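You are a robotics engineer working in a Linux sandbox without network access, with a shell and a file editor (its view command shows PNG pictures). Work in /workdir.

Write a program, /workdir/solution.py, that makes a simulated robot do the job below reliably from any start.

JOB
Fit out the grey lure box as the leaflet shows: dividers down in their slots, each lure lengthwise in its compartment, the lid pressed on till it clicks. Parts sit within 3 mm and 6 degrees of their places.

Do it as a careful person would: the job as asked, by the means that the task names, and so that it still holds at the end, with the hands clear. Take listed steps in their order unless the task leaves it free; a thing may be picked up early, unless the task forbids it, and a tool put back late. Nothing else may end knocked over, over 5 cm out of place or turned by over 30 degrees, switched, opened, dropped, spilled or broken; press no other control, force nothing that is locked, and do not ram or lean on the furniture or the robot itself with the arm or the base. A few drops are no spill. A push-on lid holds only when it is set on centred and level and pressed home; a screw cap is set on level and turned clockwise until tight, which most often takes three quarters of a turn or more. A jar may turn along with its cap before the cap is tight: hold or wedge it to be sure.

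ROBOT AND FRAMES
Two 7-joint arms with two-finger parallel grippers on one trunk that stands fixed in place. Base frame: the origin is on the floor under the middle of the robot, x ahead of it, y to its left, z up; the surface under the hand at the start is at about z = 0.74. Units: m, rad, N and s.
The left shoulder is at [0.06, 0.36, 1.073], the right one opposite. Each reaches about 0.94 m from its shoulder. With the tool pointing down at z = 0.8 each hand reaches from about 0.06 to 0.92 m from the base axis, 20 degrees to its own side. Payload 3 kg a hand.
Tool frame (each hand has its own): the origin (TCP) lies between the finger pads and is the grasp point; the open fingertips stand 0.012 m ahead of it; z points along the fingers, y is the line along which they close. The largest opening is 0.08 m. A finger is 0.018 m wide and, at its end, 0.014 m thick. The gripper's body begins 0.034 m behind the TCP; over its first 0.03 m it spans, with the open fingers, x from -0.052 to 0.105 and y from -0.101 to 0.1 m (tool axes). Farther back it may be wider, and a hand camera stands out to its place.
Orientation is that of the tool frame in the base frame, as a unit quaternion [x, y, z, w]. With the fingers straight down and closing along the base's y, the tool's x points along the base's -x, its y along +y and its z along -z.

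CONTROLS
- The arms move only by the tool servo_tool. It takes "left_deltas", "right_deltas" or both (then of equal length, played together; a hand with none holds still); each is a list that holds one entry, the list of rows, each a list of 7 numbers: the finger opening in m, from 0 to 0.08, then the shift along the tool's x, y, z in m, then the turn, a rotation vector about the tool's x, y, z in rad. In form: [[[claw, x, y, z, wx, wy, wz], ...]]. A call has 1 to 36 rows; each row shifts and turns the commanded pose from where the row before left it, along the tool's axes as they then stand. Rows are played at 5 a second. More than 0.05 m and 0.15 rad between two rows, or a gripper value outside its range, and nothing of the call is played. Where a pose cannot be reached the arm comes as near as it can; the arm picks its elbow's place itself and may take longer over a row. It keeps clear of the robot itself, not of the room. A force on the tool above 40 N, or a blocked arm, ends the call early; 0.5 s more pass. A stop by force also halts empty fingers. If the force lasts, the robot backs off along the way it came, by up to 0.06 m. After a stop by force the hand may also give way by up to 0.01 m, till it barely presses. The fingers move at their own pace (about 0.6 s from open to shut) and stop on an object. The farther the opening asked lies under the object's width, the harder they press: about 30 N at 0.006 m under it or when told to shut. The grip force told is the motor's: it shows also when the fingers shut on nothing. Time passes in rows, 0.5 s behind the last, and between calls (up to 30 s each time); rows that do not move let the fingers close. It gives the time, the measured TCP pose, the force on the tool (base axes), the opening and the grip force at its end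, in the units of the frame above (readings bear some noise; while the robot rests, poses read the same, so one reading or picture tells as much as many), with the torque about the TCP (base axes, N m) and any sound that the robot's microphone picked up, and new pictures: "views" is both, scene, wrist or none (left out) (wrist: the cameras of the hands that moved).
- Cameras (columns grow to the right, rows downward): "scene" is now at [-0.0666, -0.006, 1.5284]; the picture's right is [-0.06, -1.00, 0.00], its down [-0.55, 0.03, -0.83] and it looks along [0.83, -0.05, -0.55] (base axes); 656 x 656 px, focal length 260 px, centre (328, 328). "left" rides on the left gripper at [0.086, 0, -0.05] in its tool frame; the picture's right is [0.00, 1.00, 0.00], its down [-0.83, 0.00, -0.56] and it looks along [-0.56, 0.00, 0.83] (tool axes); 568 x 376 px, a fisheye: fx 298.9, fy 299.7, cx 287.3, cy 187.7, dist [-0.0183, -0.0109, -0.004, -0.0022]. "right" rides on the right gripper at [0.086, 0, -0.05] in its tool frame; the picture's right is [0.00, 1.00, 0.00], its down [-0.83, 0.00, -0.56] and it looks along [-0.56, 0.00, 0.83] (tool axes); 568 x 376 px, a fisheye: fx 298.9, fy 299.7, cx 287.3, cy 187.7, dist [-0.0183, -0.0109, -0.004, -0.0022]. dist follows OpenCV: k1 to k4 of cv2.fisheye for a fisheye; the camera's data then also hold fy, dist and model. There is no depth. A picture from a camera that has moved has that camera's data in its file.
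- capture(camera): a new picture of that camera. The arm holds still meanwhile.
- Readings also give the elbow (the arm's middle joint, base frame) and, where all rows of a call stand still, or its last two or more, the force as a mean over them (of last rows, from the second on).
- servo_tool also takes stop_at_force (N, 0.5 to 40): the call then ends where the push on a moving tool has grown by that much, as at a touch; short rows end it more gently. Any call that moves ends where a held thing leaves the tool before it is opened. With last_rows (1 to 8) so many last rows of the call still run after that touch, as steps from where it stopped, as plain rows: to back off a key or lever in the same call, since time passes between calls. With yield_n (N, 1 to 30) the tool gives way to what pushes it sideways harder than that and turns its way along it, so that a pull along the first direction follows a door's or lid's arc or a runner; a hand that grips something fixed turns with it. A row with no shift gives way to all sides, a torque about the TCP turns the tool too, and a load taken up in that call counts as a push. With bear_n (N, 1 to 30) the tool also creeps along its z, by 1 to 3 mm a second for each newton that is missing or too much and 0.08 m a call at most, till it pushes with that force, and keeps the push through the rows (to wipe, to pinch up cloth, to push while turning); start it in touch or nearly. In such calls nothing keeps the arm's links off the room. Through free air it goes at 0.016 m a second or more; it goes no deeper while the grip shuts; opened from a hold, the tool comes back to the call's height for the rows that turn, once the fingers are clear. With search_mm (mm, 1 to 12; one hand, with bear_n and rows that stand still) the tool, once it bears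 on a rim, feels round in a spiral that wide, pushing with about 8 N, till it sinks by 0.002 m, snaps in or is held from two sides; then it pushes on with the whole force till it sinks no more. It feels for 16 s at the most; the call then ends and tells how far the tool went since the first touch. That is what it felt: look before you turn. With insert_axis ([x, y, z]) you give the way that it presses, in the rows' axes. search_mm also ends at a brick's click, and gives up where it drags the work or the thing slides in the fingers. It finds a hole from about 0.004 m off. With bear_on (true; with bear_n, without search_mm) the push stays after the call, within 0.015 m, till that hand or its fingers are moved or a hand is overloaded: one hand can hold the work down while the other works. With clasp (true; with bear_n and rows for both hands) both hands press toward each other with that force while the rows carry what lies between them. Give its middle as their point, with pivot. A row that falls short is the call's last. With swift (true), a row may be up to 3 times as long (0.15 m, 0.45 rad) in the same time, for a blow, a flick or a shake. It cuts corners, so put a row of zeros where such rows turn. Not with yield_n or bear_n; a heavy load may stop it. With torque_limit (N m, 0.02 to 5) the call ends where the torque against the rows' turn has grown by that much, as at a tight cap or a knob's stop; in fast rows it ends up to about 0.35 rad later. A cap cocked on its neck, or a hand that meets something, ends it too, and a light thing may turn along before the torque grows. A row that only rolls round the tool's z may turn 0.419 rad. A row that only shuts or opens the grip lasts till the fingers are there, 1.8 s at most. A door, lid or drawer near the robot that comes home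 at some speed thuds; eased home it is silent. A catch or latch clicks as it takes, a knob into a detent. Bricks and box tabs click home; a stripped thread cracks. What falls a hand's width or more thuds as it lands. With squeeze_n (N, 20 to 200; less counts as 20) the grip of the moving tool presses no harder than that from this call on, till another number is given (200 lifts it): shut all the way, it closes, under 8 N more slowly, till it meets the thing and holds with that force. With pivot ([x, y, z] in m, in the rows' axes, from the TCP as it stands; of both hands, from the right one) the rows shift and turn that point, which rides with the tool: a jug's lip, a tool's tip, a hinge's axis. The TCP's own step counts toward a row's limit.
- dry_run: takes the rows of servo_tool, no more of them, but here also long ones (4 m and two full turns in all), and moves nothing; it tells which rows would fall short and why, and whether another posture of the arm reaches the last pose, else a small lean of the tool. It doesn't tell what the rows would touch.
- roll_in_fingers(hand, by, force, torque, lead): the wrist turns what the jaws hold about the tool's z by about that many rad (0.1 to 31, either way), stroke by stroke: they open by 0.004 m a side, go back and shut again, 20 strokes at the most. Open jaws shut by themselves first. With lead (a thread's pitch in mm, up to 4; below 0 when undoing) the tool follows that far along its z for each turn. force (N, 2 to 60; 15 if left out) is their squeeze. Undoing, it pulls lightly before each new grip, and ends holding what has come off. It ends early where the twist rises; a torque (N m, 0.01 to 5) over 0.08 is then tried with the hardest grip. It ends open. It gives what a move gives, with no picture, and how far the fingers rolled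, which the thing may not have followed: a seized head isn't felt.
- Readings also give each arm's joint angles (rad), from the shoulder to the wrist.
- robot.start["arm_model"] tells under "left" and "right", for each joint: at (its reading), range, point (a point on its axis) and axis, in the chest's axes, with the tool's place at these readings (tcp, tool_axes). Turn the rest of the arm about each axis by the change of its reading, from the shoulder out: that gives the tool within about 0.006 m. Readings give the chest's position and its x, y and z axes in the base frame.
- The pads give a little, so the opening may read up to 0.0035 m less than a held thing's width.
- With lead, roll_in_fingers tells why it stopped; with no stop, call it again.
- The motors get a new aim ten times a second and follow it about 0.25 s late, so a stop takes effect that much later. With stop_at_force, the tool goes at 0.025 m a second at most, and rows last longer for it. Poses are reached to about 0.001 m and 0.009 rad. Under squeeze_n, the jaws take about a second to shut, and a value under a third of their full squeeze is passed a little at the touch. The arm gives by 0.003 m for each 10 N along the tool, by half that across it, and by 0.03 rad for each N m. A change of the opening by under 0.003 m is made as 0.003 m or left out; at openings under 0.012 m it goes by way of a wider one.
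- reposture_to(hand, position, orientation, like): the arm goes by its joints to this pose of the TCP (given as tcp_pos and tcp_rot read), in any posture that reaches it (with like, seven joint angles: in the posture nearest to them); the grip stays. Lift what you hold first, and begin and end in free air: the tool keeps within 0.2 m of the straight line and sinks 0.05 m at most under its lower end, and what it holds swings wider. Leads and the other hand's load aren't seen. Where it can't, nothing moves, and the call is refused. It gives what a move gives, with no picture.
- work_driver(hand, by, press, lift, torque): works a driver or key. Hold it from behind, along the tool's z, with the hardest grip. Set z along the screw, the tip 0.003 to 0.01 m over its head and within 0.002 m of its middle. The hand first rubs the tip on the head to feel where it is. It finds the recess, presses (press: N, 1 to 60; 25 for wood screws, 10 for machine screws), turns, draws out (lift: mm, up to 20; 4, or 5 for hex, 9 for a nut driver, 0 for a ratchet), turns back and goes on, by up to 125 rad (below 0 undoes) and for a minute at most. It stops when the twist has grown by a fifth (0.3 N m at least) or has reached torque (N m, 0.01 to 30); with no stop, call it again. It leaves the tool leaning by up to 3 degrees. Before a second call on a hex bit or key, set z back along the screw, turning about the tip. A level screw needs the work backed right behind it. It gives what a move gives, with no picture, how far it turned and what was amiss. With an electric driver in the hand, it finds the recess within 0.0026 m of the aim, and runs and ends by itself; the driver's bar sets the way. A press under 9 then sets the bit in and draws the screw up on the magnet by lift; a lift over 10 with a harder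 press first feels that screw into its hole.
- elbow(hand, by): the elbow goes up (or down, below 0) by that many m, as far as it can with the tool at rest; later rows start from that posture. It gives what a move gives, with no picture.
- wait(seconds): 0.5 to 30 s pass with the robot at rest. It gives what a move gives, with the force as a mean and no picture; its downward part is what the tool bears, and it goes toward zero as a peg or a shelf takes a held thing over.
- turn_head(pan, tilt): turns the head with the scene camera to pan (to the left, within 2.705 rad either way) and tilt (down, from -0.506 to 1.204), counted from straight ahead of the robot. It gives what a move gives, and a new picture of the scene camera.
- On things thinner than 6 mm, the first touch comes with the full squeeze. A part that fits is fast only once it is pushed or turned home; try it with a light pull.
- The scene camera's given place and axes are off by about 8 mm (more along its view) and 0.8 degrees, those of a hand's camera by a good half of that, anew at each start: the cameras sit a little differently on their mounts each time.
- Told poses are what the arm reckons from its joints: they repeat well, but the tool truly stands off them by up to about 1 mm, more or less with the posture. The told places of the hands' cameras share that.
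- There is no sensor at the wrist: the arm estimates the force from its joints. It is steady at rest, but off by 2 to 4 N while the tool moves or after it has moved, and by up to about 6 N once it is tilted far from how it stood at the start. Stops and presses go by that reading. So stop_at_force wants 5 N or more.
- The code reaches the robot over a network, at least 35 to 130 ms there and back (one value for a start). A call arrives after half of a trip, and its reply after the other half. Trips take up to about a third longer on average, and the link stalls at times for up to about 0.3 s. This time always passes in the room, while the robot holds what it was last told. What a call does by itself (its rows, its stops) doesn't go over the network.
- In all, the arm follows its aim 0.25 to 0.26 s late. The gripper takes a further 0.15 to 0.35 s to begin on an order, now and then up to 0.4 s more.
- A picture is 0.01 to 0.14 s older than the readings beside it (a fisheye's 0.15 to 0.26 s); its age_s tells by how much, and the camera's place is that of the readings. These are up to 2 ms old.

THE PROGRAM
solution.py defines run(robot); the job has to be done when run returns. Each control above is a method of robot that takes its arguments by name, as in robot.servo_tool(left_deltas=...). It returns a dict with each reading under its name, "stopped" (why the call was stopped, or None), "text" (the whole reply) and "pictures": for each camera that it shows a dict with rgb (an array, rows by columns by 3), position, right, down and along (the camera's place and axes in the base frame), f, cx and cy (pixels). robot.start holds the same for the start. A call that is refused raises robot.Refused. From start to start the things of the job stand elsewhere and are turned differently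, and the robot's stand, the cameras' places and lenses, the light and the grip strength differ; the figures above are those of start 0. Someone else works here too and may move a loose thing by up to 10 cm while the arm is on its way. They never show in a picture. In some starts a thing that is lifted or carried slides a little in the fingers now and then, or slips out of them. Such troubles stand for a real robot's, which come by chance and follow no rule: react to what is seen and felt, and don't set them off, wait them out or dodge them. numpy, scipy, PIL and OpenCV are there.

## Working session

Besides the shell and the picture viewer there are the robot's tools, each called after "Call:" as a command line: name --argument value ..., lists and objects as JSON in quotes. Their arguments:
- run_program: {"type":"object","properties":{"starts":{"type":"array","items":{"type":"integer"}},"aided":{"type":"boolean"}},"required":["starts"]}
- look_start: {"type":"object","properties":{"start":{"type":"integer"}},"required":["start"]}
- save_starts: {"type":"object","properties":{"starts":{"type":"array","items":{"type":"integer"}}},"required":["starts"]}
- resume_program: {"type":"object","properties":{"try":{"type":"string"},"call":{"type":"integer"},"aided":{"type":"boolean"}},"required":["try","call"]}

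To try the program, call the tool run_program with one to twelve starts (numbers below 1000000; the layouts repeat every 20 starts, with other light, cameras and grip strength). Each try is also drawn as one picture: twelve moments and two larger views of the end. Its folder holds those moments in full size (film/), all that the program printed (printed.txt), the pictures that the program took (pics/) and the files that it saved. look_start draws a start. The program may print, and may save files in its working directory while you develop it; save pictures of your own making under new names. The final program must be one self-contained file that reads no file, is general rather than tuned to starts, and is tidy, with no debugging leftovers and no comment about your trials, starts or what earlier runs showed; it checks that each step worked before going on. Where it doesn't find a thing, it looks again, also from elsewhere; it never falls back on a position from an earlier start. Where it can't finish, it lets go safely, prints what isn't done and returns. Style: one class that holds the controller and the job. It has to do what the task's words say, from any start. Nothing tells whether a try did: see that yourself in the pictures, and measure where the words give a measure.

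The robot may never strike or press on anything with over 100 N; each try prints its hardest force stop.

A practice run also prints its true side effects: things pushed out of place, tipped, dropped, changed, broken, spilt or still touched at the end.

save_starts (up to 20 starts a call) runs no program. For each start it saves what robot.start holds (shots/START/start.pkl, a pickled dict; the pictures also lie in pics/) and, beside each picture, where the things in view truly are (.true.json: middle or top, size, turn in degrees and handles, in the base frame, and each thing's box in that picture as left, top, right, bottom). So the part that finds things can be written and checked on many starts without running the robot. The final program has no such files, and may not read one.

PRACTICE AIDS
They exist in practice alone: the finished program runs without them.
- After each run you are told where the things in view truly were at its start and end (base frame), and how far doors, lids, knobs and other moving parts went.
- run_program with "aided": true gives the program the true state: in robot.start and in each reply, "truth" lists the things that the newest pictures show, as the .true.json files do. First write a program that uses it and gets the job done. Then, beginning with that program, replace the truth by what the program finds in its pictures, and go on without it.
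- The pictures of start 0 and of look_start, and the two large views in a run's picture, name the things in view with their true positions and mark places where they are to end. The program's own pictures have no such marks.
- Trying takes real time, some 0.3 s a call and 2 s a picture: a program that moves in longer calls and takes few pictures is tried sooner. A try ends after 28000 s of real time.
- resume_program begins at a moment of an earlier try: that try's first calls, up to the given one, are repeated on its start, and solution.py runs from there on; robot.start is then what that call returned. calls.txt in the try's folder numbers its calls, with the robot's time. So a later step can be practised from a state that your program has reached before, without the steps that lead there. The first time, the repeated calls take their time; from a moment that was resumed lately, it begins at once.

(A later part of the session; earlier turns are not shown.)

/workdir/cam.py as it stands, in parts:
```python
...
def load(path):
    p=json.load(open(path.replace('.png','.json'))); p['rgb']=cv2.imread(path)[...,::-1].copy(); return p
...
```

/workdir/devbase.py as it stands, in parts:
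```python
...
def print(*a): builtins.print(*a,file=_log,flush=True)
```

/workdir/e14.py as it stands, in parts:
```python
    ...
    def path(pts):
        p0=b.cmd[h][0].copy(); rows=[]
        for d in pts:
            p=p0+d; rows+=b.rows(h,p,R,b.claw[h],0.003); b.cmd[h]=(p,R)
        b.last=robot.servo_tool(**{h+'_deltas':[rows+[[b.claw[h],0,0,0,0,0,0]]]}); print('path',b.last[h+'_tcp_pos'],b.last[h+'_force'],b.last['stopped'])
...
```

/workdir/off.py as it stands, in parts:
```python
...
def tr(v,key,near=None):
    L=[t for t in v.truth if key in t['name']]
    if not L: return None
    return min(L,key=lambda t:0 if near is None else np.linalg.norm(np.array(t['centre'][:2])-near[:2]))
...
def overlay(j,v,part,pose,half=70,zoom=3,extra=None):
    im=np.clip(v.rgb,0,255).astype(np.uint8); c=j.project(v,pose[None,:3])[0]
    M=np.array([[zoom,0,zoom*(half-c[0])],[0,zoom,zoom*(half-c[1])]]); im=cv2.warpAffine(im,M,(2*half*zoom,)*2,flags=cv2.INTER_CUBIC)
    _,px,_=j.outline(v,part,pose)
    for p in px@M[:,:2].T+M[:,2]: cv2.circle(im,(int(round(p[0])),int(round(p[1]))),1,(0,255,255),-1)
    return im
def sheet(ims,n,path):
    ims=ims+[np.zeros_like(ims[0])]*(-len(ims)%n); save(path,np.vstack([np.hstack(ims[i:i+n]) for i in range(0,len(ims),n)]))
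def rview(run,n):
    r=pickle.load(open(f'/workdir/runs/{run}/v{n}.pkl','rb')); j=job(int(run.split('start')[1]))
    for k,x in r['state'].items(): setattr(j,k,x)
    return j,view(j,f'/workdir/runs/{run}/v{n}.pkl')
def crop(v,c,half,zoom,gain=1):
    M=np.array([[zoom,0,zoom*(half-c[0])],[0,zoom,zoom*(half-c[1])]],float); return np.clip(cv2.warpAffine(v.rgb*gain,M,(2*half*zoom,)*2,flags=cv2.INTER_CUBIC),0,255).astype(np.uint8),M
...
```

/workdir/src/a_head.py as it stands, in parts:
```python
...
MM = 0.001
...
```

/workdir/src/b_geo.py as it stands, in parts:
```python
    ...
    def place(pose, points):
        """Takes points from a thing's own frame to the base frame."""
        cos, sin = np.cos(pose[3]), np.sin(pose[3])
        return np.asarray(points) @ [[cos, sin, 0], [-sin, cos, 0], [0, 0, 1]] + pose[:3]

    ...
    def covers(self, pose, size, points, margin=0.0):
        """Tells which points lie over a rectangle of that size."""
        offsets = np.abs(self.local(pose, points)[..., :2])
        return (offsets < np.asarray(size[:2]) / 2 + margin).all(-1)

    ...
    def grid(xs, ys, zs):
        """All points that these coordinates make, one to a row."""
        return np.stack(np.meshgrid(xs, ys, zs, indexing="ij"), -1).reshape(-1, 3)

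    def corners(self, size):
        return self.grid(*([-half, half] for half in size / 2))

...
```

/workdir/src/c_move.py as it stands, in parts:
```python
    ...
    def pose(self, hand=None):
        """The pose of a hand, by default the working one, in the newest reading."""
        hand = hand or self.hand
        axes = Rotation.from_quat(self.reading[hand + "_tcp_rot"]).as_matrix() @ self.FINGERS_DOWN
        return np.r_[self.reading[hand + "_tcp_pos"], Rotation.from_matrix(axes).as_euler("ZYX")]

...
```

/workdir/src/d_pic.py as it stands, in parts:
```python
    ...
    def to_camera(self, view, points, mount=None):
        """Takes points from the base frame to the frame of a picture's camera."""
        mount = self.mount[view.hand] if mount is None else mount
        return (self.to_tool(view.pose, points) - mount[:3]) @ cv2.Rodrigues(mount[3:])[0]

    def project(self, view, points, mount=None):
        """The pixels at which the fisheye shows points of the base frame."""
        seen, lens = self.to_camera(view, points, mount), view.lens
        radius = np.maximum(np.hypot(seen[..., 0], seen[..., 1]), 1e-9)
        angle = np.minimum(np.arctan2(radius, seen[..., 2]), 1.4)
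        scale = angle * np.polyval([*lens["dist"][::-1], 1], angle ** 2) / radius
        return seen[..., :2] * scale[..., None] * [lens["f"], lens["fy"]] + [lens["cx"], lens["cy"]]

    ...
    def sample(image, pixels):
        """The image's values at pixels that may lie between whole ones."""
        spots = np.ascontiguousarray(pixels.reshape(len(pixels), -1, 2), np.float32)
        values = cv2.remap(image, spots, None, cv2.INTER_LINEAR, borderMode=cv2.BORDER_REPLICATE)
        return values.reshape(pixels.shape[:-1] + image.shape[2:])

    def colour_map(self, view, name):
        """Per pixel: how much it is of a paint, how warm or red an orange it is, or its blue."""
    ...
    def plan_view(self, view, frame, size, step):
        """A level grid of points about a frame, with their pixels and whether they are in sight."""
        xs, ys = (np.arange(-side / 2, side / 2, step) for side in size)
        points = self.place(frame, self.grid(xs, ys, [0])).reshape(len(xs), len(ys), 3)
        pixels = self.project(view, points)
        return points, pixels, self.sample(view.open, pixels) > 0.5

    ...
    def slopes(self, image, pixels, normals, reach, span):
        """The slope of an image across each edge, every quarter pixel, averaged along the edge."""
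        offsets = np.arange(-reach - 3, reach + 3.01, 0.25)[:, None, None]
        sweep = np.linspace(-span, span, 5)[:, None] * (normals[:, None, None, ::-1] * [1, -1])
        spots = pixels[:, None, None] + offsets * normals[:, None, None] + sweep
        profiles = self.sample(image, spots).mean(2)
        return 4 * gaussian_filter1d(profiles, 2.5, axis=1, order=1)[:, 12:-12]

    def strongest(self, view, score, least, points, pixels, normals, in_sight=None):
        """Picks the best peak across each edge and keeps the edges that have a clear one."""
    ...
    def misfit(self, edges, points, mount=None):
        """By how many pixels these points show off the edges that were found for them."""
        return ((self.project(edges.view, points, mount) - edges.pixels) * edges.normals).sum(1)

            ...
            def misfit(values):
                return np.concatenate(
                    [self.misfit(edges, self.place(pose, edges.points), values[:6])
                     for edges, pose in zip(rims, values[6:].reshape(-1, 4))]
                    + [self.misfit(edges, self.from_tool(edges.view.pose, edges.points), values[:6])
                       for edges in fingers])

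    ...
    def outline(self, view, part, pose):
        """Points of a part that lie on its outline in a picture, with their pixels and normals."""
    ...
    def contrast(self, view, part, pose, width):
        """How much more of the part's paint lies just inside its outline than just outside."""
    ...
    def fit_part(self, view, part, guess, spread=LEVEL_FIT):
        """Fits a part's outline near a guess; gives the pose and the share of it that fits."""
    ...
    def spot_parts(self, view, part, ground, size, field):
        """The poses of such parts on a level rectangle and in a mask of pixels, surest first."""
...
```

Call:
run_program --starts '[104,107,108,109,110,111,112,113]' --aided true

```text
start 104: the program ran to its end; ended at 475 s after 348 calls; force stops 0; side effects: none; picture: runs/054_start104/film.png
truly, at the start (base frame, m): orange divider middle [0.508, -0.215, 0.771], turned -90.0 degrees; orange divider middle [0.508, -0.257, 0.771], turned -90.0 degrees; orange divider middle [0.508, -0.299, 0.771], turned -90.0 degrees; orange divider middle [0.508, -0.341, 0.771], turned -90.0 degrees; green minnow lure middle [0.63, -0.245, 0.762], turned -75.0 degrees; blue minnow lure middle [0.705, 0.01, 0.762], turned -75.0 degrees; pink popper lure middle [0.575, -0.245, 0.763], turned -88.0 degrees; purple pencil lure middle [0.705, -0.12, 0.762], turned -74.0 degrees; red crankbait lure middle [0.575, -0.355, 0.763], turned -80.0 degrees; yellow crankbait lure middle [0.725, 0.12, 0.763], turned -80.0 degrees; black crankbait lure middle [0.685, -0.245, 0.763], turned -80.0 degrees; clear lid middle [0.557, 0.187, 0.767], turned 91.0 degrees; grey lure box middle [0.575, -0.05, 0.771], turned -90.0 degrees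; lure packing board middle [0.62, -0.05, 0.753], turned -90.0 degrees
truly, at the end (base frame, m): orange divider middle [0.618, -0.05, 0.772], turned -90.0 degrees; orange divider middle [0.574, -0.05, 0.772], turned -90.0 degrees; orange divider middle [0.531, -0.015, 0.772], turned -90.0 degrees; orange divider middle [0.53, -0.086, 0.772], turned -90.0 degrees; green minnow lure middle [0.619, 0.003, 0.766], turned -74.0 degrees; blue minnow lure middle [0.619, -0.104, 0.766], turned -75.0 degrees; pink popper lure middle [0.575, 0.002, 0.767], turned -89.0 degrees; purple pencil lure middle [0.576, -0.102, 0.766], turned -74.0 degrees; red crankbait lure middle [0.531, 0.019, 0.767], turned -81.0 degrees; yellow crankbait lure middle [0.53, -0.05, 0.767], turned -80.0 degrees; black crankbait lure middle [0.531, -0.121, 0.767], turned -80.0 degrees; clear lid middle [0.575, -0.05, 0.794], turned 90.0 degrees
The box is fitted out.

start 107: the program ran to its end; ended at 418 s after 317 calls; force stops 0; side effects: none; picture: runs/054_start107/film.png
truly, at the start (base frame, m): orange divider middle [0.458, -0.065, 0.771], turned -90.0 degrees; orange divider middle [0.458, -0.107, 0.771], turned -90.0 degrees; orange divider middle [0.458, -0.149, 0.771], turned -90.0 degrees; orange divider middle [0.458, -0.191, 0.771], turned -90.0 degrees; green minnow lure middle [0.58, -0.095, 0.762], turned -76.0 degrees; blue minnow lure middle [0.655, 0.16, 0.762], turned -76.0 degrees; pink popper lure middle [0.525, -0.095, 0.763], turned -88.0 degrees; purple pencil lure middle [0.655, 0.03, 0.762], turned -76.0 degrees; red crankbait lure middle [0.525, -0.205, 0.763], turned -81.0 degrees; yellow crankbait lure middle [0.675, 0.27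, 0.763], turned -81.0 degrees; black crankbait lure middle [0.635, -0.095, 0.763], turned -81.0 degrees; clear lid middle [0.53, 0.352, 0.767], turned -90.0 degrees; grey lure box middle [0.525, 0.1, 0.771], turned -90.0 degrees; lure packing board middle [0.57, 0.1, 0.753], turned -90.0 degrees; lure box leaflet middle [0.857, 0.045, 0.873], turned -85.0 degrees
truly, at the end (base frame, m): orange divider middle [0.568, 0.1, 0.772], turned -90.0 degrees; orange divider middle [0.525, 0.1, 0.772], turned -90.0 degrees; orange divider middle [0.48, 0.135, 0.772], turned -90.0 degrees; orange divider middle [0.48, 0.065, 0.772], turned -90.0 degrees; green minnow lure middle [0.568, 0.152, 0.766], turned -75.0 degrees; blue minnow lure middle [0.57, 0.047, 0.766], turned -75.0 degrees; pink popper lure middle [0.524, 0.153, 0.767], turned -90.0 degrees; purple pencil lure middle [0.525, 0.047, 0.766], turned -74.0 degrees; red crankbait lure middle [0.481, 0.171, 0.767], turned -80.0 degrees; yellow crankbait lure middle [0.481, 0.1, 0.767], turned -80.0 degrees; black crankbait lure middle [0.481, 0.029, 0.767], turned -84.0 degrees; clear lid middle [0.524, 0.1, 0.794], turned -90.0 degrees
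The box is fitted out.

start 108: the program ran to its end; ended at 523 s after 374 calls; force stops 0; side effects: none; picture: runs/054_start108/film.png
truly, at the start (base frame, m): orange divider middle [0.508, -0.065, 0.771], turned -90.0 degrees; orange divider middle [0.508, -0.107, 0.771], turned -90.0 degrees; orange divider middle [0.508, -0.149, 0.771], turned -90.0 degrees; orange divider middle [0.508, -0.191, 0.771], turned -90.0 degrees; green minnow lure middle [0.63, -0.095, 0.762], turned -77.0 degrees; blue minnow lure middle [0.705, 0.16, 0.762], turned -77.0 degrees; pink popper lure middle [0.575, -0.095, 0.763], turned -88.0 degrees; purple pencil lure middle [0.705, 0.03, 0.762], turned -77.0 degrees; red crankbait lure middle [0.575, -0.205, 0.763], turned -82.0 degrees; yellow crankbait lure middle [0.725, 0.27, 0.763], turned -82.0 degrees; black crankbait lure middle [0.685, -0.095, 0.763], turned -82.0 degrees; clear lid middle [0.588, 0.378, 0.767], turned -99.0 degrees; grey lure box middle [0.575, 0.1, 0.771], turned -90.0 degrees; lure packing board middle [0.62, 0.1, 0.753], turned -90.0 degrees; lure box leaflet middle [0.887, 0.193, 0.873], turned -91.0 degrees
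truly, at the end (base frame, m): orange divider middle [0.615, 0.101, 0.772], turned -89.0 degrees; orange divider middle [0.571, 0.1, 0.772], turned -89.0 degrees; orange divider middle [0.527, 0.135, 0.772], turned -89.0 degrees; orange divider middle [0.528, 0.065, 0.772], turned -89.0 degrees; green minnow lure middle [0.615, 0.154, 0.766], turned -72.0 degrees; blue minnow lure middle [0.617, 0.049, 0.766], turned -71.0 degrees; pink popper lure middle [0.57, 0.155, 0.767], turned -88.0 degrees; purple pencil lure middle [0.574, 0.049, 0.766], turned -71.0 degrees; red crankbait lure middle [0.526, 0.17, 0.767], turned -77.0 degrees; yellow crankbait lure middle [0.528, 0.1, 0.767], turned -77.0 degrees; black crankbait lure middle [0.529, 0.028, 0.767], turned -81.0 degrees; clear lid middle [0.572, 0.101, 0.794], turned -89.0 degrees
Trouble: the black does not show where it was last seen
The box is fitted out.

start 109: the program ran to its end; ended at 447 s after 338 calls; force stops 0; side effects: none; picture: runs/054_start109/film.png
truly, at the start (base frame, m): orange divider middle [0.408, -0.165, 0.771], turned -90.0 degrees; orange divider middle [0.408, -0.207, 0.771], turned -90.0 degrees; orange divider middle [0.408, -0.249, 0.771], turned -90.0 degrees; orange divider middle [0.408, -0.291, 0.771], turned -90.0 degrees; green minnow lure middle [0.53, -0.195, 0.762], turned -75.0 degrees; blue minnow lure middle [0.605, 0.06, 0.762], turned -75.0 degrees; pink popper lure middle [0.475, -0.195, 0.763], turned -88.0 degrees; purple pencil lure middle [0.605, -0.07, 0.762], turned -74.0 degrees; red crankbait lure middle [0.475, -0.305, 0.763], turned -80.0 degrees; yellow crankbait lure middle [0.625, 0.17, 0.763], turned -80.0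 degrees; black crankbait lure middle [0.585, -0.195, 0.763], turned -80.0 degrees; clear lid middle [0.455, 0.266, 0.767], turned 58.0 degrees; grey lure box middle [0.475, 0.0, 0.771], turned -90.0 degrees; lure packing board middle [0.52, 0.0, 0.753], turned -90.0 degrees
truly, at the end (base frame, m): orange divider middle [0.52, -0.001, 0.772], turned -90.0 degrees; orange divider middle [0.476, 0.0, 0.772], turned -90.0 degrees; orange divider middle [0.432, 0.035, 0.772], turned -90.0 degrees; orange divider middle [0.431, -0.035, 0.772], turned -90.0 degrees; green minnow lure middle [0.519, 0.053, 0.766], turned -73.0 degrees; blue minnow lure middle [0.519, -0.054, 0.766], turned -73.0 degrees; pink popper lure middle [0.476, 0.052, 0.767], turned -89.0 degrees; purple pencil lure middle [0.476, -0.053, 0.766], turned -73.0 degrees; red crankbait lure middle [0.431, 0.07, 0.767], turned -79.0 degrees; yellow crankbait lure middle [0.431, 0.0, 0.767], turned -80.0 degrees; black crankbait lure middle [0.431, -0.07, 0.767], turned -79.0 degrees; clear lid middle [0.475, 0.0, 0.794], turned 90.0 degrees
The box is fitted out.

start 110: the program ran to its end; ended at 490 s after 361 calls; force stops 0; side effects: none; picture: runs/054_start110/film.png
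truly, at the start (base frame, m): orange divider middle [0.358, -0.065, 0.771], turned -90.0 degrees; orange divider middle [0.358, -0.107, 0.771], turned -90.0 degrees; orange divider middle [0.358, -0.149, 0.771], turned -90.0 degrees; orange divider middle [0.358, -0.191, 0.771], turned -90.0 degrees; green minnow lure middle [0.48, -0.095, 0.762], turned -75.0 degrees; blue minnow lure middle [0.555, 0.16, 0.762], turned -75.0 degrees; pink popper lure middle [0.425, -0.095, 0.763], turned -88.0 degrees; purple pencil lure middle [0.555, 0.03, 0.762], turned -74.0 degrees; red crankbait lure middle [0.425, -0.205, 0.763], turned -80.0 degrees; yellow crankbait lure middle [0.575, 0.27, 0.763], turned -80.0 degrees; black crankbait lure middle [0.535, -0.095, 0.763], turned -80.0 degrees; clear lid middle [0.406, 0.331, 0.767], turned 171.0 degrees; grey lure box middle [0.425, 0.1, 0.771], turned -90.0 degrees; lure packing board middle [0.47, 0.1, 0.753], turned -90.0 degrees; lure box leaflet middle [0.744, 0.047, 0.873], turned -92.0 degrees
truly, at the end (base frame, m): orange divider middle [0.469, 0.1, 0.772], turned -89.0 degrees; orange divider middle [0.425, 0.099, 0.772], turned -90.0 degrees; orange divider middle [0.381, 0.134, 0.772], turned -90.0 degrees; orange divider middle [0.381, 0.064, 0.772], turned -90.0 degrees; green minnow lure middle [0.47, 0.152, 0.766], turned -75.0 degrees; blue minnow lure middle [0.47, 0.047, 0.766], turned -75.0 degrees; pink popper lure middle [0.425, 0.152, 0.767], turned -88.0 degrees; purple pencil lure middle [0.425, 0.046, 0.766], turned -75.0 degrees; red crankbait lure middle [0.381, 0.169, 0.767], turned -81.0 degrees; yellow crankbait lure middle [0.382, 0.098, 0.767], turned -80.0 degrees; black crankbait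 lure middle [0.38, 0.029, 0.767], turned -81.0 degrees; clear lid middle [0.425, 0.099, 0.794], turned 90.0 degrees
Trouble: the pink does not show where it was last seen
The box is fitted out.

start 111: the program ran to its end; ended at 2338 s after 1445 calls; force stops 0; side effects: none; picture: runs/054_start111/film.png
truly, at the start (base frame, m): orange divider middle [0.558, -0.065, 0.771], turned -90.0 degrees; orange divider middle [0.558, -0.107, 0.771], turned -90.0 degrees; orange divider middle [0.558, -0.149, 0.771], turned -90.0 degrees; orange divider middle [0.558, -0.191, 0.771], turned -90.0 degrees; green minnow lure middle [0.68, -0.095, 0.762], turned -71.0 degrees; blue minnow lure middle [0.755, 0.16, 0.762], turned -71.0 degrees; pink popper lure middle [0.625, -0.095, 0.763], turned -87.0 degrees; purple pencil lure middle [0.755, 0.03, 0.762], turned -70.0 degrees; red crankbait lure middle [0.625, -0.205, 0.763], turned -78.0 degrees; yellow crankbait lure middle [0.775, 0.27, 0.763], turned -78.0 degrees; black crankbait lure middle [0.735, -0.095, 0.763], turned -78.0 degrees; clear lid middle [0.555, 0.401, 0.765], turned -86.0 degrees; grey lure box middle [0.625, 0.1, 0.771], turned -90.0 degrees; lure packing board middle [0.67, 0.1, 0.753], turned -90.0 degrees
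truly, at the end (base frame, m): orange divider middle [0.679, 0.101, 0.772], turned -85.0 degrees; orange divider middle [0.635, 0.098, 0.772], turned -85.0 degrees; orange divider middle [0.588, 0.13, 0.772], turned -85.0 degrees; orange divider middle [0.594, 0.059, 0.772], turned -85.0 degrees; green minnow lure middle [0.681, 0.154, 0.766], turned -77.0 degrees; blue minnow lure middle [0.69, 0.05, 0.766], turned -73.0 degrees; pink popper lure middle [0.635, 0.147, 0.767], turned -85.0 degrees; purple pencil lure middle [0.643, 0.045, 0.766], turned -74.0 degrees; red crankbait lure middle [0.577, 0.163, 0.767], turned -80.0 degrees; yellow crankbait lure middle [0.585, 0.094, 0.77], turned 4.0 degrees; black crankbait lure middle [0.591, 0.022, 0.767], turned -78.0 degrees; clear lid middle [0.554, 0.401, 0.765], turned -86.0 degrees
Trouble: no loose lid is in sight
Trouble: no loose lid is in sight
Trouble: no loose lid is in sight
Trouble: the fingers missed the lid
Trouble: no loose lid is in sight
Trouble: no loose lid is in sight
Trouble: no loose lid is in sight
Trouble: no loose lid is in sight
Trouble: no loose lid is in sight
Trouble: no loose lid is in sight
Trouble: no loose lid is in sight
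Trouble: no loose lid is in sight
Trouble: no loose lid is in sight
Trouble: no loose lid is in sight
Trouble: no loose lid is in sight
Trouble: the fingers missed the lid
Not done: centring the yellow lure, the lid

start 112: the program ran to its end; ended at 1660 s after 1039 calls; force stops 0; side effects: none; picture: runs/054_start112/film.png
truly, at the start (base frame, m): orange divider middle [0.408, -0.115, 0.771], turned -90.0 degrees; orange divider middle [0.408, -0.157, 0.771], turned -90.0 degrees; orange divider middle [0.408, -0.199, 0.771], turned -90.0 degrees; orange divider middle [0.408, -0.241, 0.771], turned -90.0 degrees; green minnow lure middle [0.53, -0.145, 0.762], turned -75.0 degrees; blue minnow lure middle [0.605, 0.11, 0.762], turned -75.0 degrees; pink popper lure middle [0.475, -0.145, 0.763], turned -88.0 degrees; purple pencil lure middle [0.605, -0.02, 0.762], turned -74.0 degrees; red crankbait lure middle [0.475, -0.255, 0.763], turned -80.0 degrees; yellow crankbait lure middle [0.625, 0.22, 0.763], turned -80.0 degrees; black crankbait lure middle [0.585, -0.145, 0.763], turned -80.0 degrees; clear lid middle [0.458, 0.343, 0.767], turned 24.0 degrees; grey lure box middle [0.475, 0.05, 0.771], turned -90.0 degrees; lure packing board middle [0.52, 0.05, 0.753], turned -90.0 degrees; lure box leaflet middle [0.811, 0.065, 0.873], turned -95.0 degrees
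truly, at the end (base frame, m): orange divider middle [0.524, 0.053, 0.772], turned -88.0 degrees; orange divider middle [0.479, 0.052, 0.772], turned -89.0 degrees; orange divider middle [0.434, 0.086, 0.772], turned -89.0 degrees; orange divider middle [0.436, 0.015, 0.772], turned -89.0 degrees; green minnow lure middle [0.523, 0.105, 0.766], turned -75.0 degrees; blue minnow lure middle [0.525, 0.0, 0.766], turned -75.0 degrees; pink popper lure middle [0.478, 0.104, 0.767], turned -88.0 degrees; purple pencil lure middle [0.482, -0.001, 0.766], turned -75.0 degrees; red crankbait lure middle [0.434, 0.121, 0.767], turned -79.0 degrees; yellow crankbait lure middle [0.435, 0.05, 0.767], turned -78.0 degrees; black crankbait lure middle [0.435, -0.02, 0.767], turned -80.0 degrees; clear lid middle [0.458, 0.343, 0.767], turned 24.0 degrees
Trouble: no loose lid is in sight
Trouble: the fingers met something on their way to the lid
Trouble: no loose lid is in sight
Trouble: the fingers missed the lid
Trouble: no loose lid is in sight
Trouble: no loose lid is in sight
Trouble: no loose lid is in sight
Trouble: no loose lid is in sight
Trouble: no loose lid is in sight
Trouble: no loose lid is in sight
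Trouble: no loose lid is in sight
Trouble: no loose lid is in sight
Trouble: no loose lid is in sight
Trouble: no loose lid is in sight
Trouble: no loose lid is in sight
Trouble: no loose lid is in sight
Not done: the lid

start 113: the program ran to its end; ended at 475 s after 357 calls; force stops 0; side effects: none; picture: runs/054_start113/film.png
truly, at the start (base frame, m): orange divider middle [0.408, -0.165, 0.771], turned -90.0 degrees; orange divider middle [0.408, -0.207, 0.771], turned -90.0 degrees; orange divider middle [0.408, -0.249, 0.771], turned -90.0 degrees; orange divider middle [0.408, -0.291, 0.771], turned -90.0 degrees; green minnow lure middle [0.53, -0.195, 0.762], turned -75.0 degrees; blue minnow lure middle [0.605, 0.06, 0.762], turned -75.0 degrees; pink popper lure middle [0.475, -0.195, 0.763], turned -88.0 degrees; purple pencil lure middle [0.605, -0.07, 0.762], turned -75.0 degrees; red crankbait lure middle [0.475, -0.305, 0.763], turned -80.0 degrees; yellow crankbait lure middle [0.625, 0.17, 0.763], turned -80.0 degrees; black crankbait lure middle [0.585, -0.195, 0.763], turned -80.0 degrees; clear lid middle [0.461, 0.323, 0.767], turned -87.0 degrees; lure box leaflet middle [0.803, 0.056, 0.873], turned -94.0 degrees; grey lure box middle [0.475, 0.0, 0.771], turned -90.0 degrees; lure packing board middle [0.52, 0.0, 0.753], turned -90.0 degrees
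truly, at the end (base frame, m): orange divider middle [0.52, 0.0, 0.772], turned -90.0 degrees; orange divider middle [0.475, 0.0, 0.772], turned -90.0 degrees; orange divider middle [0.432, 0.036, 0.772], turned -90.0 degrees; orange divider middle [0.43, -0.035, 0.772], turned -90.0 degrees; green minnow lure middle [0.52, 0.053, 0.766], turned -75.0 degrees; blue minnow lure middle [0.52, -0.053, 0.766], turned -76.0 degrees; pink popper lure middle [0.475, 0.053, 0.767], turned -89.0 degrees; purple pencil lure middle [0.476, -0.052, 0.766], turned -75.0 degrees; red crankbait lure middle [0.43, 0.071, 0.767], turned -80.0 degrees; yellow crankbait lure middle [0.431, 0.0, 0.767], turned -80.0 degrees; black crankbait lure middle [0.431, -0.071, 0.767], turned -83.0 degrees; clear lid middle [0.475, 0.0, 0.794], turned -90.0 degrees
Trouble: the pink left the fingers
The box is fitted out.
```

```bash
cd /workdir && n=$(grep -n '> close_lid' runs/054_start112/log.txt | head -1 | cut -d: -f1); sed -n "$((n-3)),$((n+14))p" runs/054_start112/log.txt | cut -c1-200; echo;  n=$(grep -n '> close_lid' runs/054_start111/log.txt | head -1 | cut -d: -f1); sed -n "$((n-3)),$((n+10))p" runs/054_start111/log.txt | cut -c1-200; head -8 runs/054_start112/log.txt | cut -c1-200;  head -8 runs/054_start111/log.txt | cut -c1-200
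```

```text
 - see_box (v79) = None [472.7  51.3 788.9] yaw -0.34 TRUE est-true [-0.3  0.3  0.9] rel.b
 - packed_lure (v79, yellow) = [-45.2  -0.3 767.9 -90.1] err [-0.7 -0.5  0.   0.2] TRUE est-true [-0.5 -0.   0.9] rel.box [-45.   0.] yaw -78.0 tilt 90 z [0.758, 0.776]
< centre_lure  = True 
> close_lid () t 416.9 left q [0.3 0.4 0.3] max q1 0.88
 ! find no loose lid is in sight
! close_lid no loose lid is in sight
> withdraw () t 488.2 left q [0.1 0.  0.3] max q1 0.88
> find_box () t 494.5 left q [-0.2 -0.5 -0.2] max q1 0.88
< find_box  = v100 
> close_lid () t 497.8 left q [ 0.2 -0.2  0.5] max q1 0.88
 - find (lid) = [-12.8 -65.6 760.6 -90.4] 
  - touch_down ([-13.5 -65.3 766.6 -89.7   0.    0. ], 0.001) = None at [-13.4 -65.3 800.7 -90.    0.   -0.2]
 ! pick_up the fingers met something on their way to the lid
! close_lid the fingers met something on their way to the lid
> withdraw () t 563.0 left q [0.4 0.5 0.3] max q1 0.88
> find_box () t 570.2 left q [-0.3 -0.5 -0.1] max q1 0.88
< find_box  = v117 
> close_lid () t 573.5 left q [ 0.  -0.2  0.7] max q1 0.88

  < drag  = 0.004964 
  - lower (0.7894, 5, 0.003) = True at [-46.3  -8.  793.3   4.2  15.2   0.2] F [0.5, -0.9, 1.4] 
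< centre_lure  = False 
> close_lid () t 883.6 left q [0.3 0.6 0.1] max q1 0.69
 ! find no loose lid is in sight
! close_lid no loose lid is in sight
> withdraw () t 962.6 left q [0.4 0.6 0.1] max q1 0.69
> find_box () t 970.2 left q [-0.  -0.5 -0.4] max q1 0.69
< find_box  = v117 
> close_lid () t 973.2 left q [0.3 0.1 0.1] max q1 0.69
 ! find no loose lid is in sight
! close_lid no loose lid is in sight
> withdraw () t 1048.6 left q [0.4 0.6 0.1] max q1 0.69
> find_box () t 1056.8 left q [-0.1 -0.5 -0.3] max q1 0.69
> survey () t 0.0 left q [ 0.3 -0.   0.1] max q1 0.00
 > find_box () t 7.3 left q [-0.1 -0.5 -0.3] max q1 0.31
  - see_box (v5) = None [474.5  49.6 789.7] yaw -0.06 TRUE est-true [-0.5 -0.4  1.7] rel.b
 < find_box  = v5 
 - spot_board (v5) = [ 47.   -0.  754.   -0.1] 
< survey  = True 
> set_divider ((44.5, 0)) t 16.7 left q [ 0.5 -0.2  0.2] max q1 0.49
 - find (divider) = [ -67.9 -165.7  771.5    0.7] 
> survey () t 0.0 left q [ 0.3 -0.1  0.1] max q1 0.00
 > find_box () t 6.8 left q [-0.1 -0.5 -0.3] max q1 0.29
  - see_box (v5) = None [624.8 100.4 788.8] yaw -0.07 TRUE est-true [-0.2  0.4  0.8] rel.b
 < find_box  = v5 
 - spot_board (v5) = [ 47.   -0.1 754.   -0.1] 
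< survey  = True 
> set_divider ((44.5, 0)) t 16.3 left q [0.3 0.1 0.2] max q1 0.37
 - find (divider) = [ -70.7 -162.9  771.5  178.2] 
```

```bash
cd /workdir && cat > t39.py <<'E'
from off import *
ims=[]
for run,ns in (('054_start112',(5,80,81,82,83,84)),('054_start111',(5,98,99,100,101,102))):
    for n in ns:
        j,v=rview(run,n); t=tr(v,'clear') if v.truth else None
        print(run,n,v.hand,'seen lid',j.seen.get('lid'),t and (t['centre'],t['yaw'],t['tilt'],t['foot_top_z']))
        if n in ns[:3]: ims.append(np.clip(v.rgb,0,255).astype(np.uint8))
sheet(ims,3,'v/o.png')
E
python3 t39.py
```

```text
054_start112 5 left seen lid None ([0.458, 0.343, 0.767], 24.0, 0, [0.754, 0.78])
054_start112 80 left seen lid [0.46 0.35 0.77 0.46] ([0.458, 0.343, 0.767], 24.0, 0, [0.754, 0.78])
054_start112 81 left seen lid [ 0.44  0.23  0.83 -0.01] ([0.458, 0.343, 0.767], 24.0, 0, [0.754, 0.78])
054_start112 82 left seen lid [0.46 0.34 0.77 3.57] ([0.458, 0.343, 0.767], 24.0, 0, [0.754, 0.78])
054_start112 83 left seen lid [ 0.44  0.19  0.8  -0.01] ([0.458, 0.343, 0.767], 24.0, 0, [0.754, 0.78])
054_start112 84 left seen lid [0.46 0.34 0.77 0.45] ([0.458, 0.343, 0.767], 24.0, 0, [0.754, 0.78])
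054_start111 5 left seen lid None ([0.555, 0.401, 0.765], -86.0, 5, [0.743, 0.788])
054_start111 98 left seen lid None ([0.554, 0.401, 0.765], -86.0, 5, [0.743, 0.788])
054_start111 99 left seen lid [ 0.55  0.4   0.77 -1.49] ([0.554, 0.401, 0.765], -86.0, 5, [0.743, 0.788])
054_start111 100 left seen lid [ 0.65  0.14  0.78 -1.51] ([0.554, 0.401, 0.765], -86.0, 5, [0.743, 0.788])
054_start111 101 right seen lid [ 0.65  0.14  0.78 -1.51] ([0.554, 0.401, 0.765], -86.0, 5, [0.743, 0.788])
054_start111 102 left seen lid [ 0.67  0.06  0.74 -1.49] ([0.554, 0.401, 0.765], -86.0, 5, [0.743, 0.788])
```

View /workdir/v/o.png

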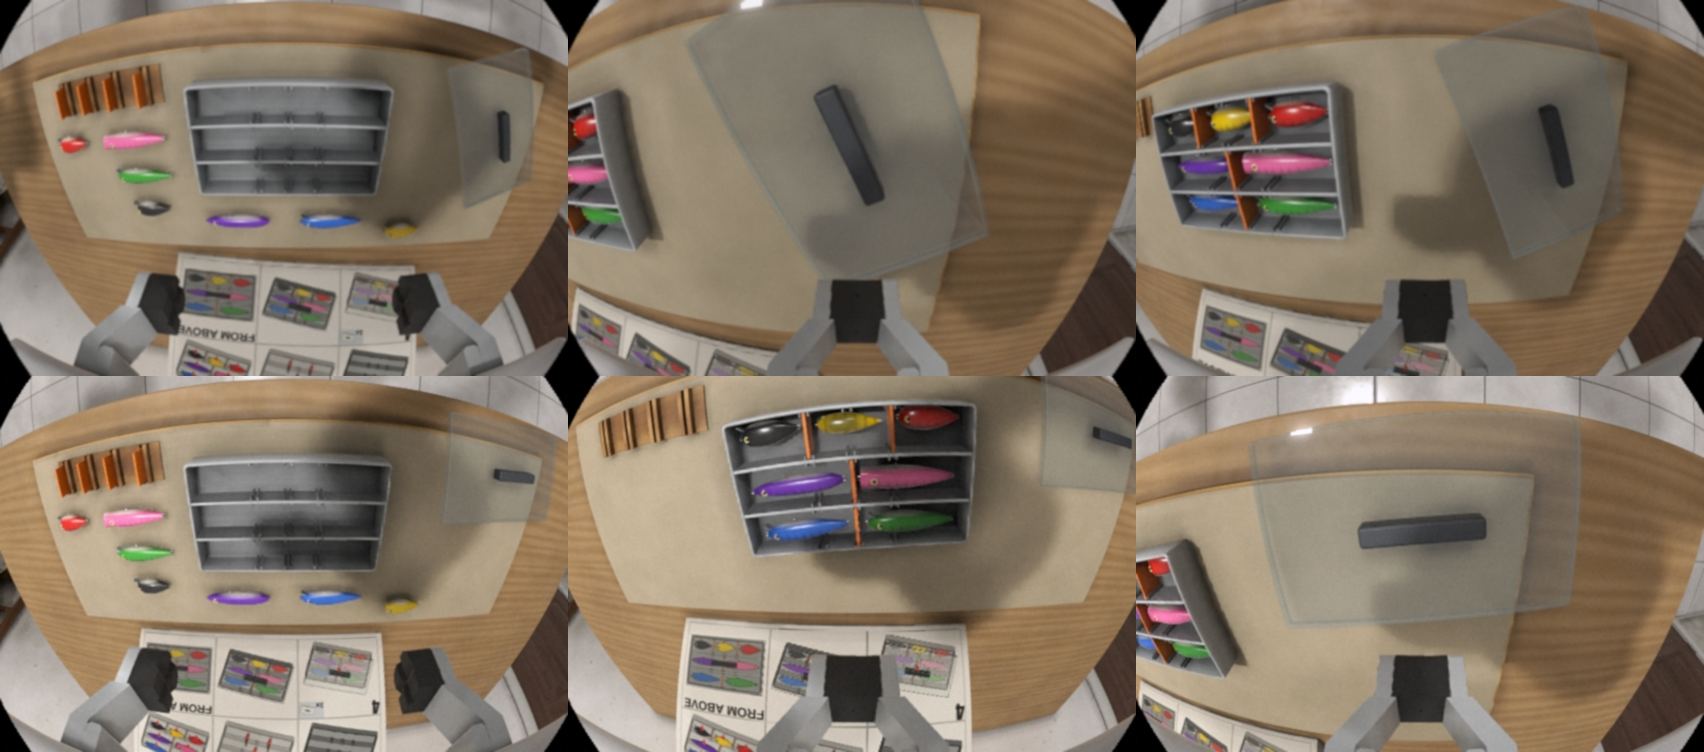

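```bash
cd /workdir && cat > t40.py <<'E'
from off import *
ims=[]
for run,n in (('054_start112',80),('054_start112',82),('054_start111',99),('054_start111',5)):
    j,v=rview(run,n); t=tr(v,'clear'); part=j.parts['lid']
    g=np.r_[t['centre'][:2],0.754+part.middle,np.radians(t['yaw'])]
    for sp in (j.LEVEL_FIT,j.FREE_FIT):
        p,s=j.fit_part(v,part,g,sp); print(run,n,(p-g)*[1000,1000,1000,57.3],'share %.2f contrast %.2f'%(s,j.contrast(v,part,p,4)))
    p,s=j.fit_part(v,part,g)
    ims.append(overlay(j,v,part,p,half=85,zoom=2))
    m=j.colour_map(v,'black'); vv=types.SimpleNamespace(rgb=np.dstack([m*127+64]*3))
    ims.append(crop(vv,j.project(v,p[None,:3])[0],85,2)[0])
    step=1.5*MM
    points,pixels,_=j.plan_view(v,j.board+[0,0,part.middle,0],j.BOARD[:2]+0.04,step)
    mask=j.sample(m*v.open,pixels)>0.5
    mask=cv2.morphologyEx(mask.astype(np.uint8),cv2.MORPH_CLOSE,np.ones((3,3),np.uint8))
    c,l,st,_=cv2.connectedComponentsWithStats(mask)
    k=np.unravel_index(np.linalg.norm(points[...,:2]-g[:2],axis=-1).argmin(),l.shape); print('  area',st[l[k],4]*step**2,l[k],'found',j.spot_parts(v,part,j.board,j.BOARD[:2]+0.04,v.open))
sheet(ims,4,'v/o.png')
E
python3 t40.py
```

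```text
054_start112 80 [ 0.34 -0.34  0.   -0.43] share 0.69 contrast 0.66
054_start112 80 [  2.53  -2.04 -13.86   0.15] share 0.89 contrast 0.58
  area 0.00140625 3 found []
054_start112 82 [-0.15 -0.44  0.   -0.39] share 0.71 contrast 0.66
054_start112 82 [  1.83  -2.03 -13.33   0.1 ] share 0.89 contrast 0.58
  area 0.00138825 3 found []
054_start111 99 [-0.63  0.19  0.    1.85] share 0.69 contrast 0.66
054_start111 99 [  2.97   2.16 -10.19   0.99] share 0.86 contrast 0.64
  area 0.00135 1 found []
054_start111 5 [-2.01  3.04  0.   -0.69] share 0.76 contrast 0.76
054_start111 5 [  2.81  22.27 -20.88   0.88] share 0.94 contrast 0.78Traceback (most recent call last):
  File "/workdir/t40.py", line 13, in <module>
    points,pixels,_=j.plan_view(v,j.board+[0,0,part.middle,0],j.BOARD[:2]+0.04,step)
                                  ~~~~~~~^~~~~~~~~~~~~~~~~~~~
TypeError: unsupported operand type(s) for +: 'NoneType' and 'list'
```

View /workdir/v/o.png

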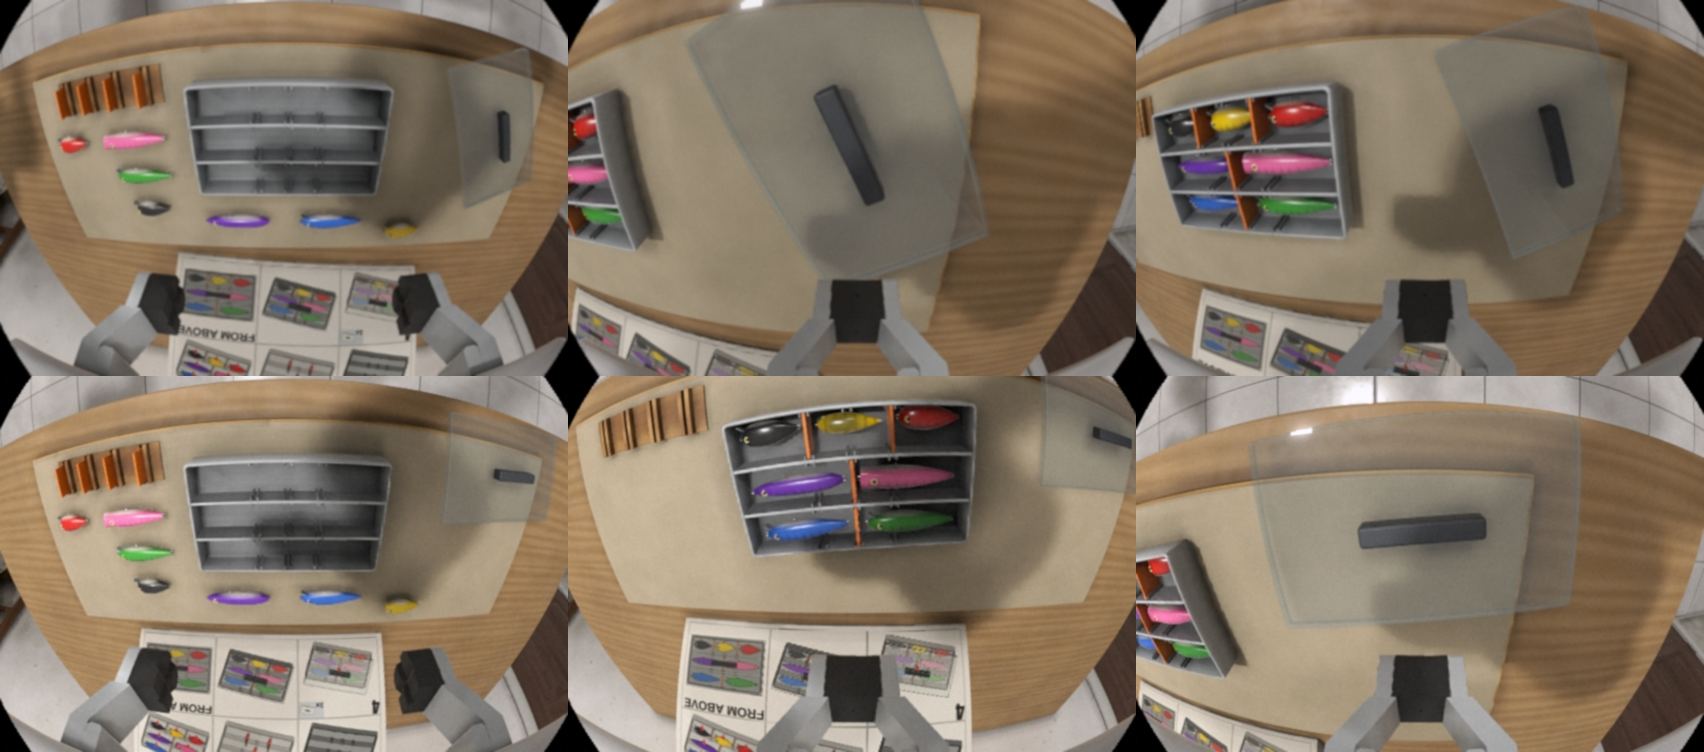

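```bash
cd /workdir && nproc && cat > t41.py <<'E'
from off import *
from multiprocessing import Pool
import os,random
cv2.setNumThreads(1)
def one(a):
    run,n=a
    try: j,v=rview(run,n)
    except Exception as e: return []
    if not v.truth or j.board is None: return []
    t=tr(v,'clear'); part=j.parts['lid']; part.least_share=0; part.least_score=0
    if VAR=='small': part.points=j.corners(j.HANDLE-np.array([1,1,1])*MM)
    if v.pose[2]<0.87: return []
    out=[]
    edges=j.grid(*(np.linspace(-h,h,9) for h in j.BOX[:2]/2),[0,-j.BOX[2]])
    box=np.rint(j.project(v,j.place(j.box,edges))).astype(np.int32)
    field=cv2.fillConvexPoly(v.open.copy(),cv2.convexHull(box),0)
    for p in j.spot_parts(v,part,j.board,j.BOARD[:2]+0.04,field):
        if not j.covers(j.board,j.BOARD,p[:3],-0.02): continue
        _,s=j.fit_part(v,part,p); c=j.contrast(v,part,p,4)
        pf,sf=j.fit_part(v,part,p,j.FREE_FIT)
        near=min(v.truth,key=lambda t:np.linalg.norm(np.array(t['centre'][:2])-p[:2]))
        d=np.linalg.norm(np.array(near['centre'][:2])-p[:2])
        _,px,_=j.outline(v,part,p); vis=(j.sample(v.open,px[None])[0]>0.5).mean()
        out.append((run,n,near['name'].split()[0] if d<0.02 else 'none',s,c,sf,(pf-p)[2]*1000,np.linalg.norm(j.to_camera(v,p[:3])),vis))
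    return out
VAR=sys.argv[1]
A=[]
for d in sorted(glob.glob('runs/0[345]*_start*')):
    if int(d[5:8])<36: continue
    ns=sorted(int(os.path.basename(f)[1:-4]) for f in glob.glob(d+'/v*.pkl'))
    if len(ns)<60: continue
    random.seed(d); A+=[(d[5:],n) for n in set(ns[5:8]+random.sample(ns,22)+ns[-8:])]
print(len(A))
with Pool() as P: R=sum(P.map(one,A,8),[])
pickle.dump(R,open(f'v/lid_{VAR}.pkl','wb'))
for k in sorted({r[2] for r in R}):
    X=np.array([r[3:] for r in R if r[2]==k])
    print(k,len(X)); 
    for i,nm in enumerate(('share','contrast','free share','dz','dist','vis')): print('   ',nm,np.percentile(X[:,i],[0,2,10,50,90,98,100]))
E
time python3 t41.py now
```

```text
2
1043
black 67
    share [0.24 0.25 0.27 0.31 0.43 0.59 0.77]
    contrast [0.31 0.31 0.32 0.35 0.4  0.57 0.74]
    free share [0.26 0.27 0.28 0.33 0.47 0.65 0.77]
    dz [-23.57 -15.12  -5.38   5.19  16.06  17.52  17.81]
    dist [0.17 0.21 0.29 0.35 0.45 0.5  0.53]
    vis [0.33 0.36 0.61 1.   1.   1.   1.  ]
clear 119
    share [0.54 0.56 0.66 0.88 0.95 0.97 0.98]
    contrast [0.4  0.49 0.62 0.7  0.79 0.8  0.8 ]
    free share [0.77 0.81 0.87 0.94 0.98 0.99 0.99]
    dz [-22.43 -19.77 -16.72  -7.95   9.31  14.5   24.23]
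    dist [0.17 0.18 0.18 0.28 0.44 0.46 0.48]
    vis [0.39 0.48 0.87 1.   1.   1.   1.  ]
none 28
    share [0.26 0.28 0.3  0.47 0.57 0.82 0.86]
    contrast [0.31 0.31 0.32 0.37 0.47 0.54 0.57]
    free share [0.3  0.3  0.32 0.46 0.73 0.92 0.92]
    dz [-46.23 -40.37 -23.1    7.17  14.01  19.22  22.03]
    dist [0.23 0.24 0.28 0.33 0.4  0.44 0.45]
    vis [0.44 0.45 0.52 0.95 1.   1.   1.  ]
real	0m33.779s
user	1m1.599s
sys	0m4.537s
```

```bash
cd /workdir && cat > t42.py <<'E'
from off import *
R=[r for r in pickle.load(open('v/lid_now.pkl','rb')) if r[2]=='clear']
V=[]
for r in R:
    j,v=rview(r[0],r[1]); t=tr(v,'clear')
    if t['tilt']>1 or t['foot_top_z'][0]>0.7545: continue
    V.append((j,v,np.r_[t['centre'][:2],0.754+j.parts['lid'].middle,np.radians(t['yaw'])],r))
print(len(V))
from scipy.optimize import least_squares
out=[]
for j,v,g,r in V:
    part=j.parts['lid']; p,s=j.fit_part(v,part,g)
    pts,px,nm=j.outline(v,part,p)
    row=[r[7],s]
    for name in ('log','lin'):
        m=j.colour_map(v,'black') if name=='log' else -v.rgb.max(-1)/np.median(v.rgb.max(-1))
        e=j.strongest(v,-j.slopes(np.float32(m),px,nm,4,1),0.02,pts,px,nm)
        err=-j.misfit(e,j.place(p,e.points)); ends=np.abs(e.points[:,0])>0.0374
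        row+=[np.median(err[~ends]),np.median(err[ends]) if ends.any() else 0]
    out.append(row)
X=np.array(out)
for lo,hi in ((0,0.2),(0.2,0.32),(0.32,1)):
    Y=X[(X[:,0]>lo)&(X[:,0]<=hi)]; print(lo,hi,len(Y)); print(np.percentile(Y[:,1:],[0,10,50,90,100],axis=0))
E
python3 t42.py; python3 t41.py small
```

```text
73
0 0.2 33
[[ 0.65 -1.04 -0.23 -0.39  0.33]
 [ 0.69 -1.02 -0.14 -0.32  0.43]
 [ 0.91 -0.28  0.16 -0.04  0.6 ]
 [ 0.96 -0.04  0.51  0.26  0.8 ]
 [ 0.97  0.23  0.6   0.46  0.88]]
0.2 0.32 8
[[ 0.68 -1.07 -0.51 -0.42 -0.1 ]
 [ 0.72 -0.86 -0.44 -0.29 -0.01]
 [ 0.86 -0.53 -0.25 -0.19  0.12]
 [ 0.95 -0.23 -0.11 -0.03  0.28]
 [ 0.96 -0.14 -0.04 -0.03  0.3 ]]
0.32 1 32
[[ 0.74 -0.76 -0.73 -0.36 -0.27]
 [ 0.78 -0.56 -0.58 -0.25 -0.18]
 [ 0.89 -0.37 -0.44 -0.12 -0.02]
 [ 0.96 -0.21 -0.06  0.02  0.29]
 [ 0.98  0.18  0.13  0.33  0.43]]
1043
black 69
    share [0.24 0.24 0.26 0.3  0.48 0.51 0.8 ]
    contrast [0.3  0.31 0.32 0.35 0.4  0.57 0.73]
    free share [0.25 0.26 0.27 0.3  0.48 0.6  0.79]
    dz [-30.44 -19.31  -5.38   1.35  11.9   20.41  20.46]
    dist [0.17 0.22 0.29 0.35 0.45 0.5  0.53]
    vis [0.35 0.38 0.63 1.   1.   1.   1.  ]
clear 121
    share [0.36 0.39 0.57 0.92 0.98 0.99 0.99]
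    contrast [0.36 0.47 0.52 0.69 0.79 0.8  0.8 ]
    free share [0.61 0.76 0.85 0.95 0.99 0.99 0.99]
    dz [-10.55  -8.73  -6.36   2.39  18.87  25.11  35.38]
    dist [0.17 0.18 0.18 0.29 0.44 0.46 0.48]
    vis [0.39 0.48 0.9  1.   1.   1.   1.  ]
none 26
    share [0.25 0.26 0.29 0.4  0.58 0.67 0.72]
    contrast [0.3  0.3  0.32 0.35 0.43 0.49 0.5 ]
    free share [0.28 0.28 0.31 0.45 0.74 0.9  0.91]
    dz [-35.98 -34.95 -23.97   1.91  28.65  30.65  31.22]
    dist [0.21 0.22 0.24 0.33 0.38 0.44 0.44]
    vis [0.46 0.46 0.57 0.92 1.   1.   1.  ]
```

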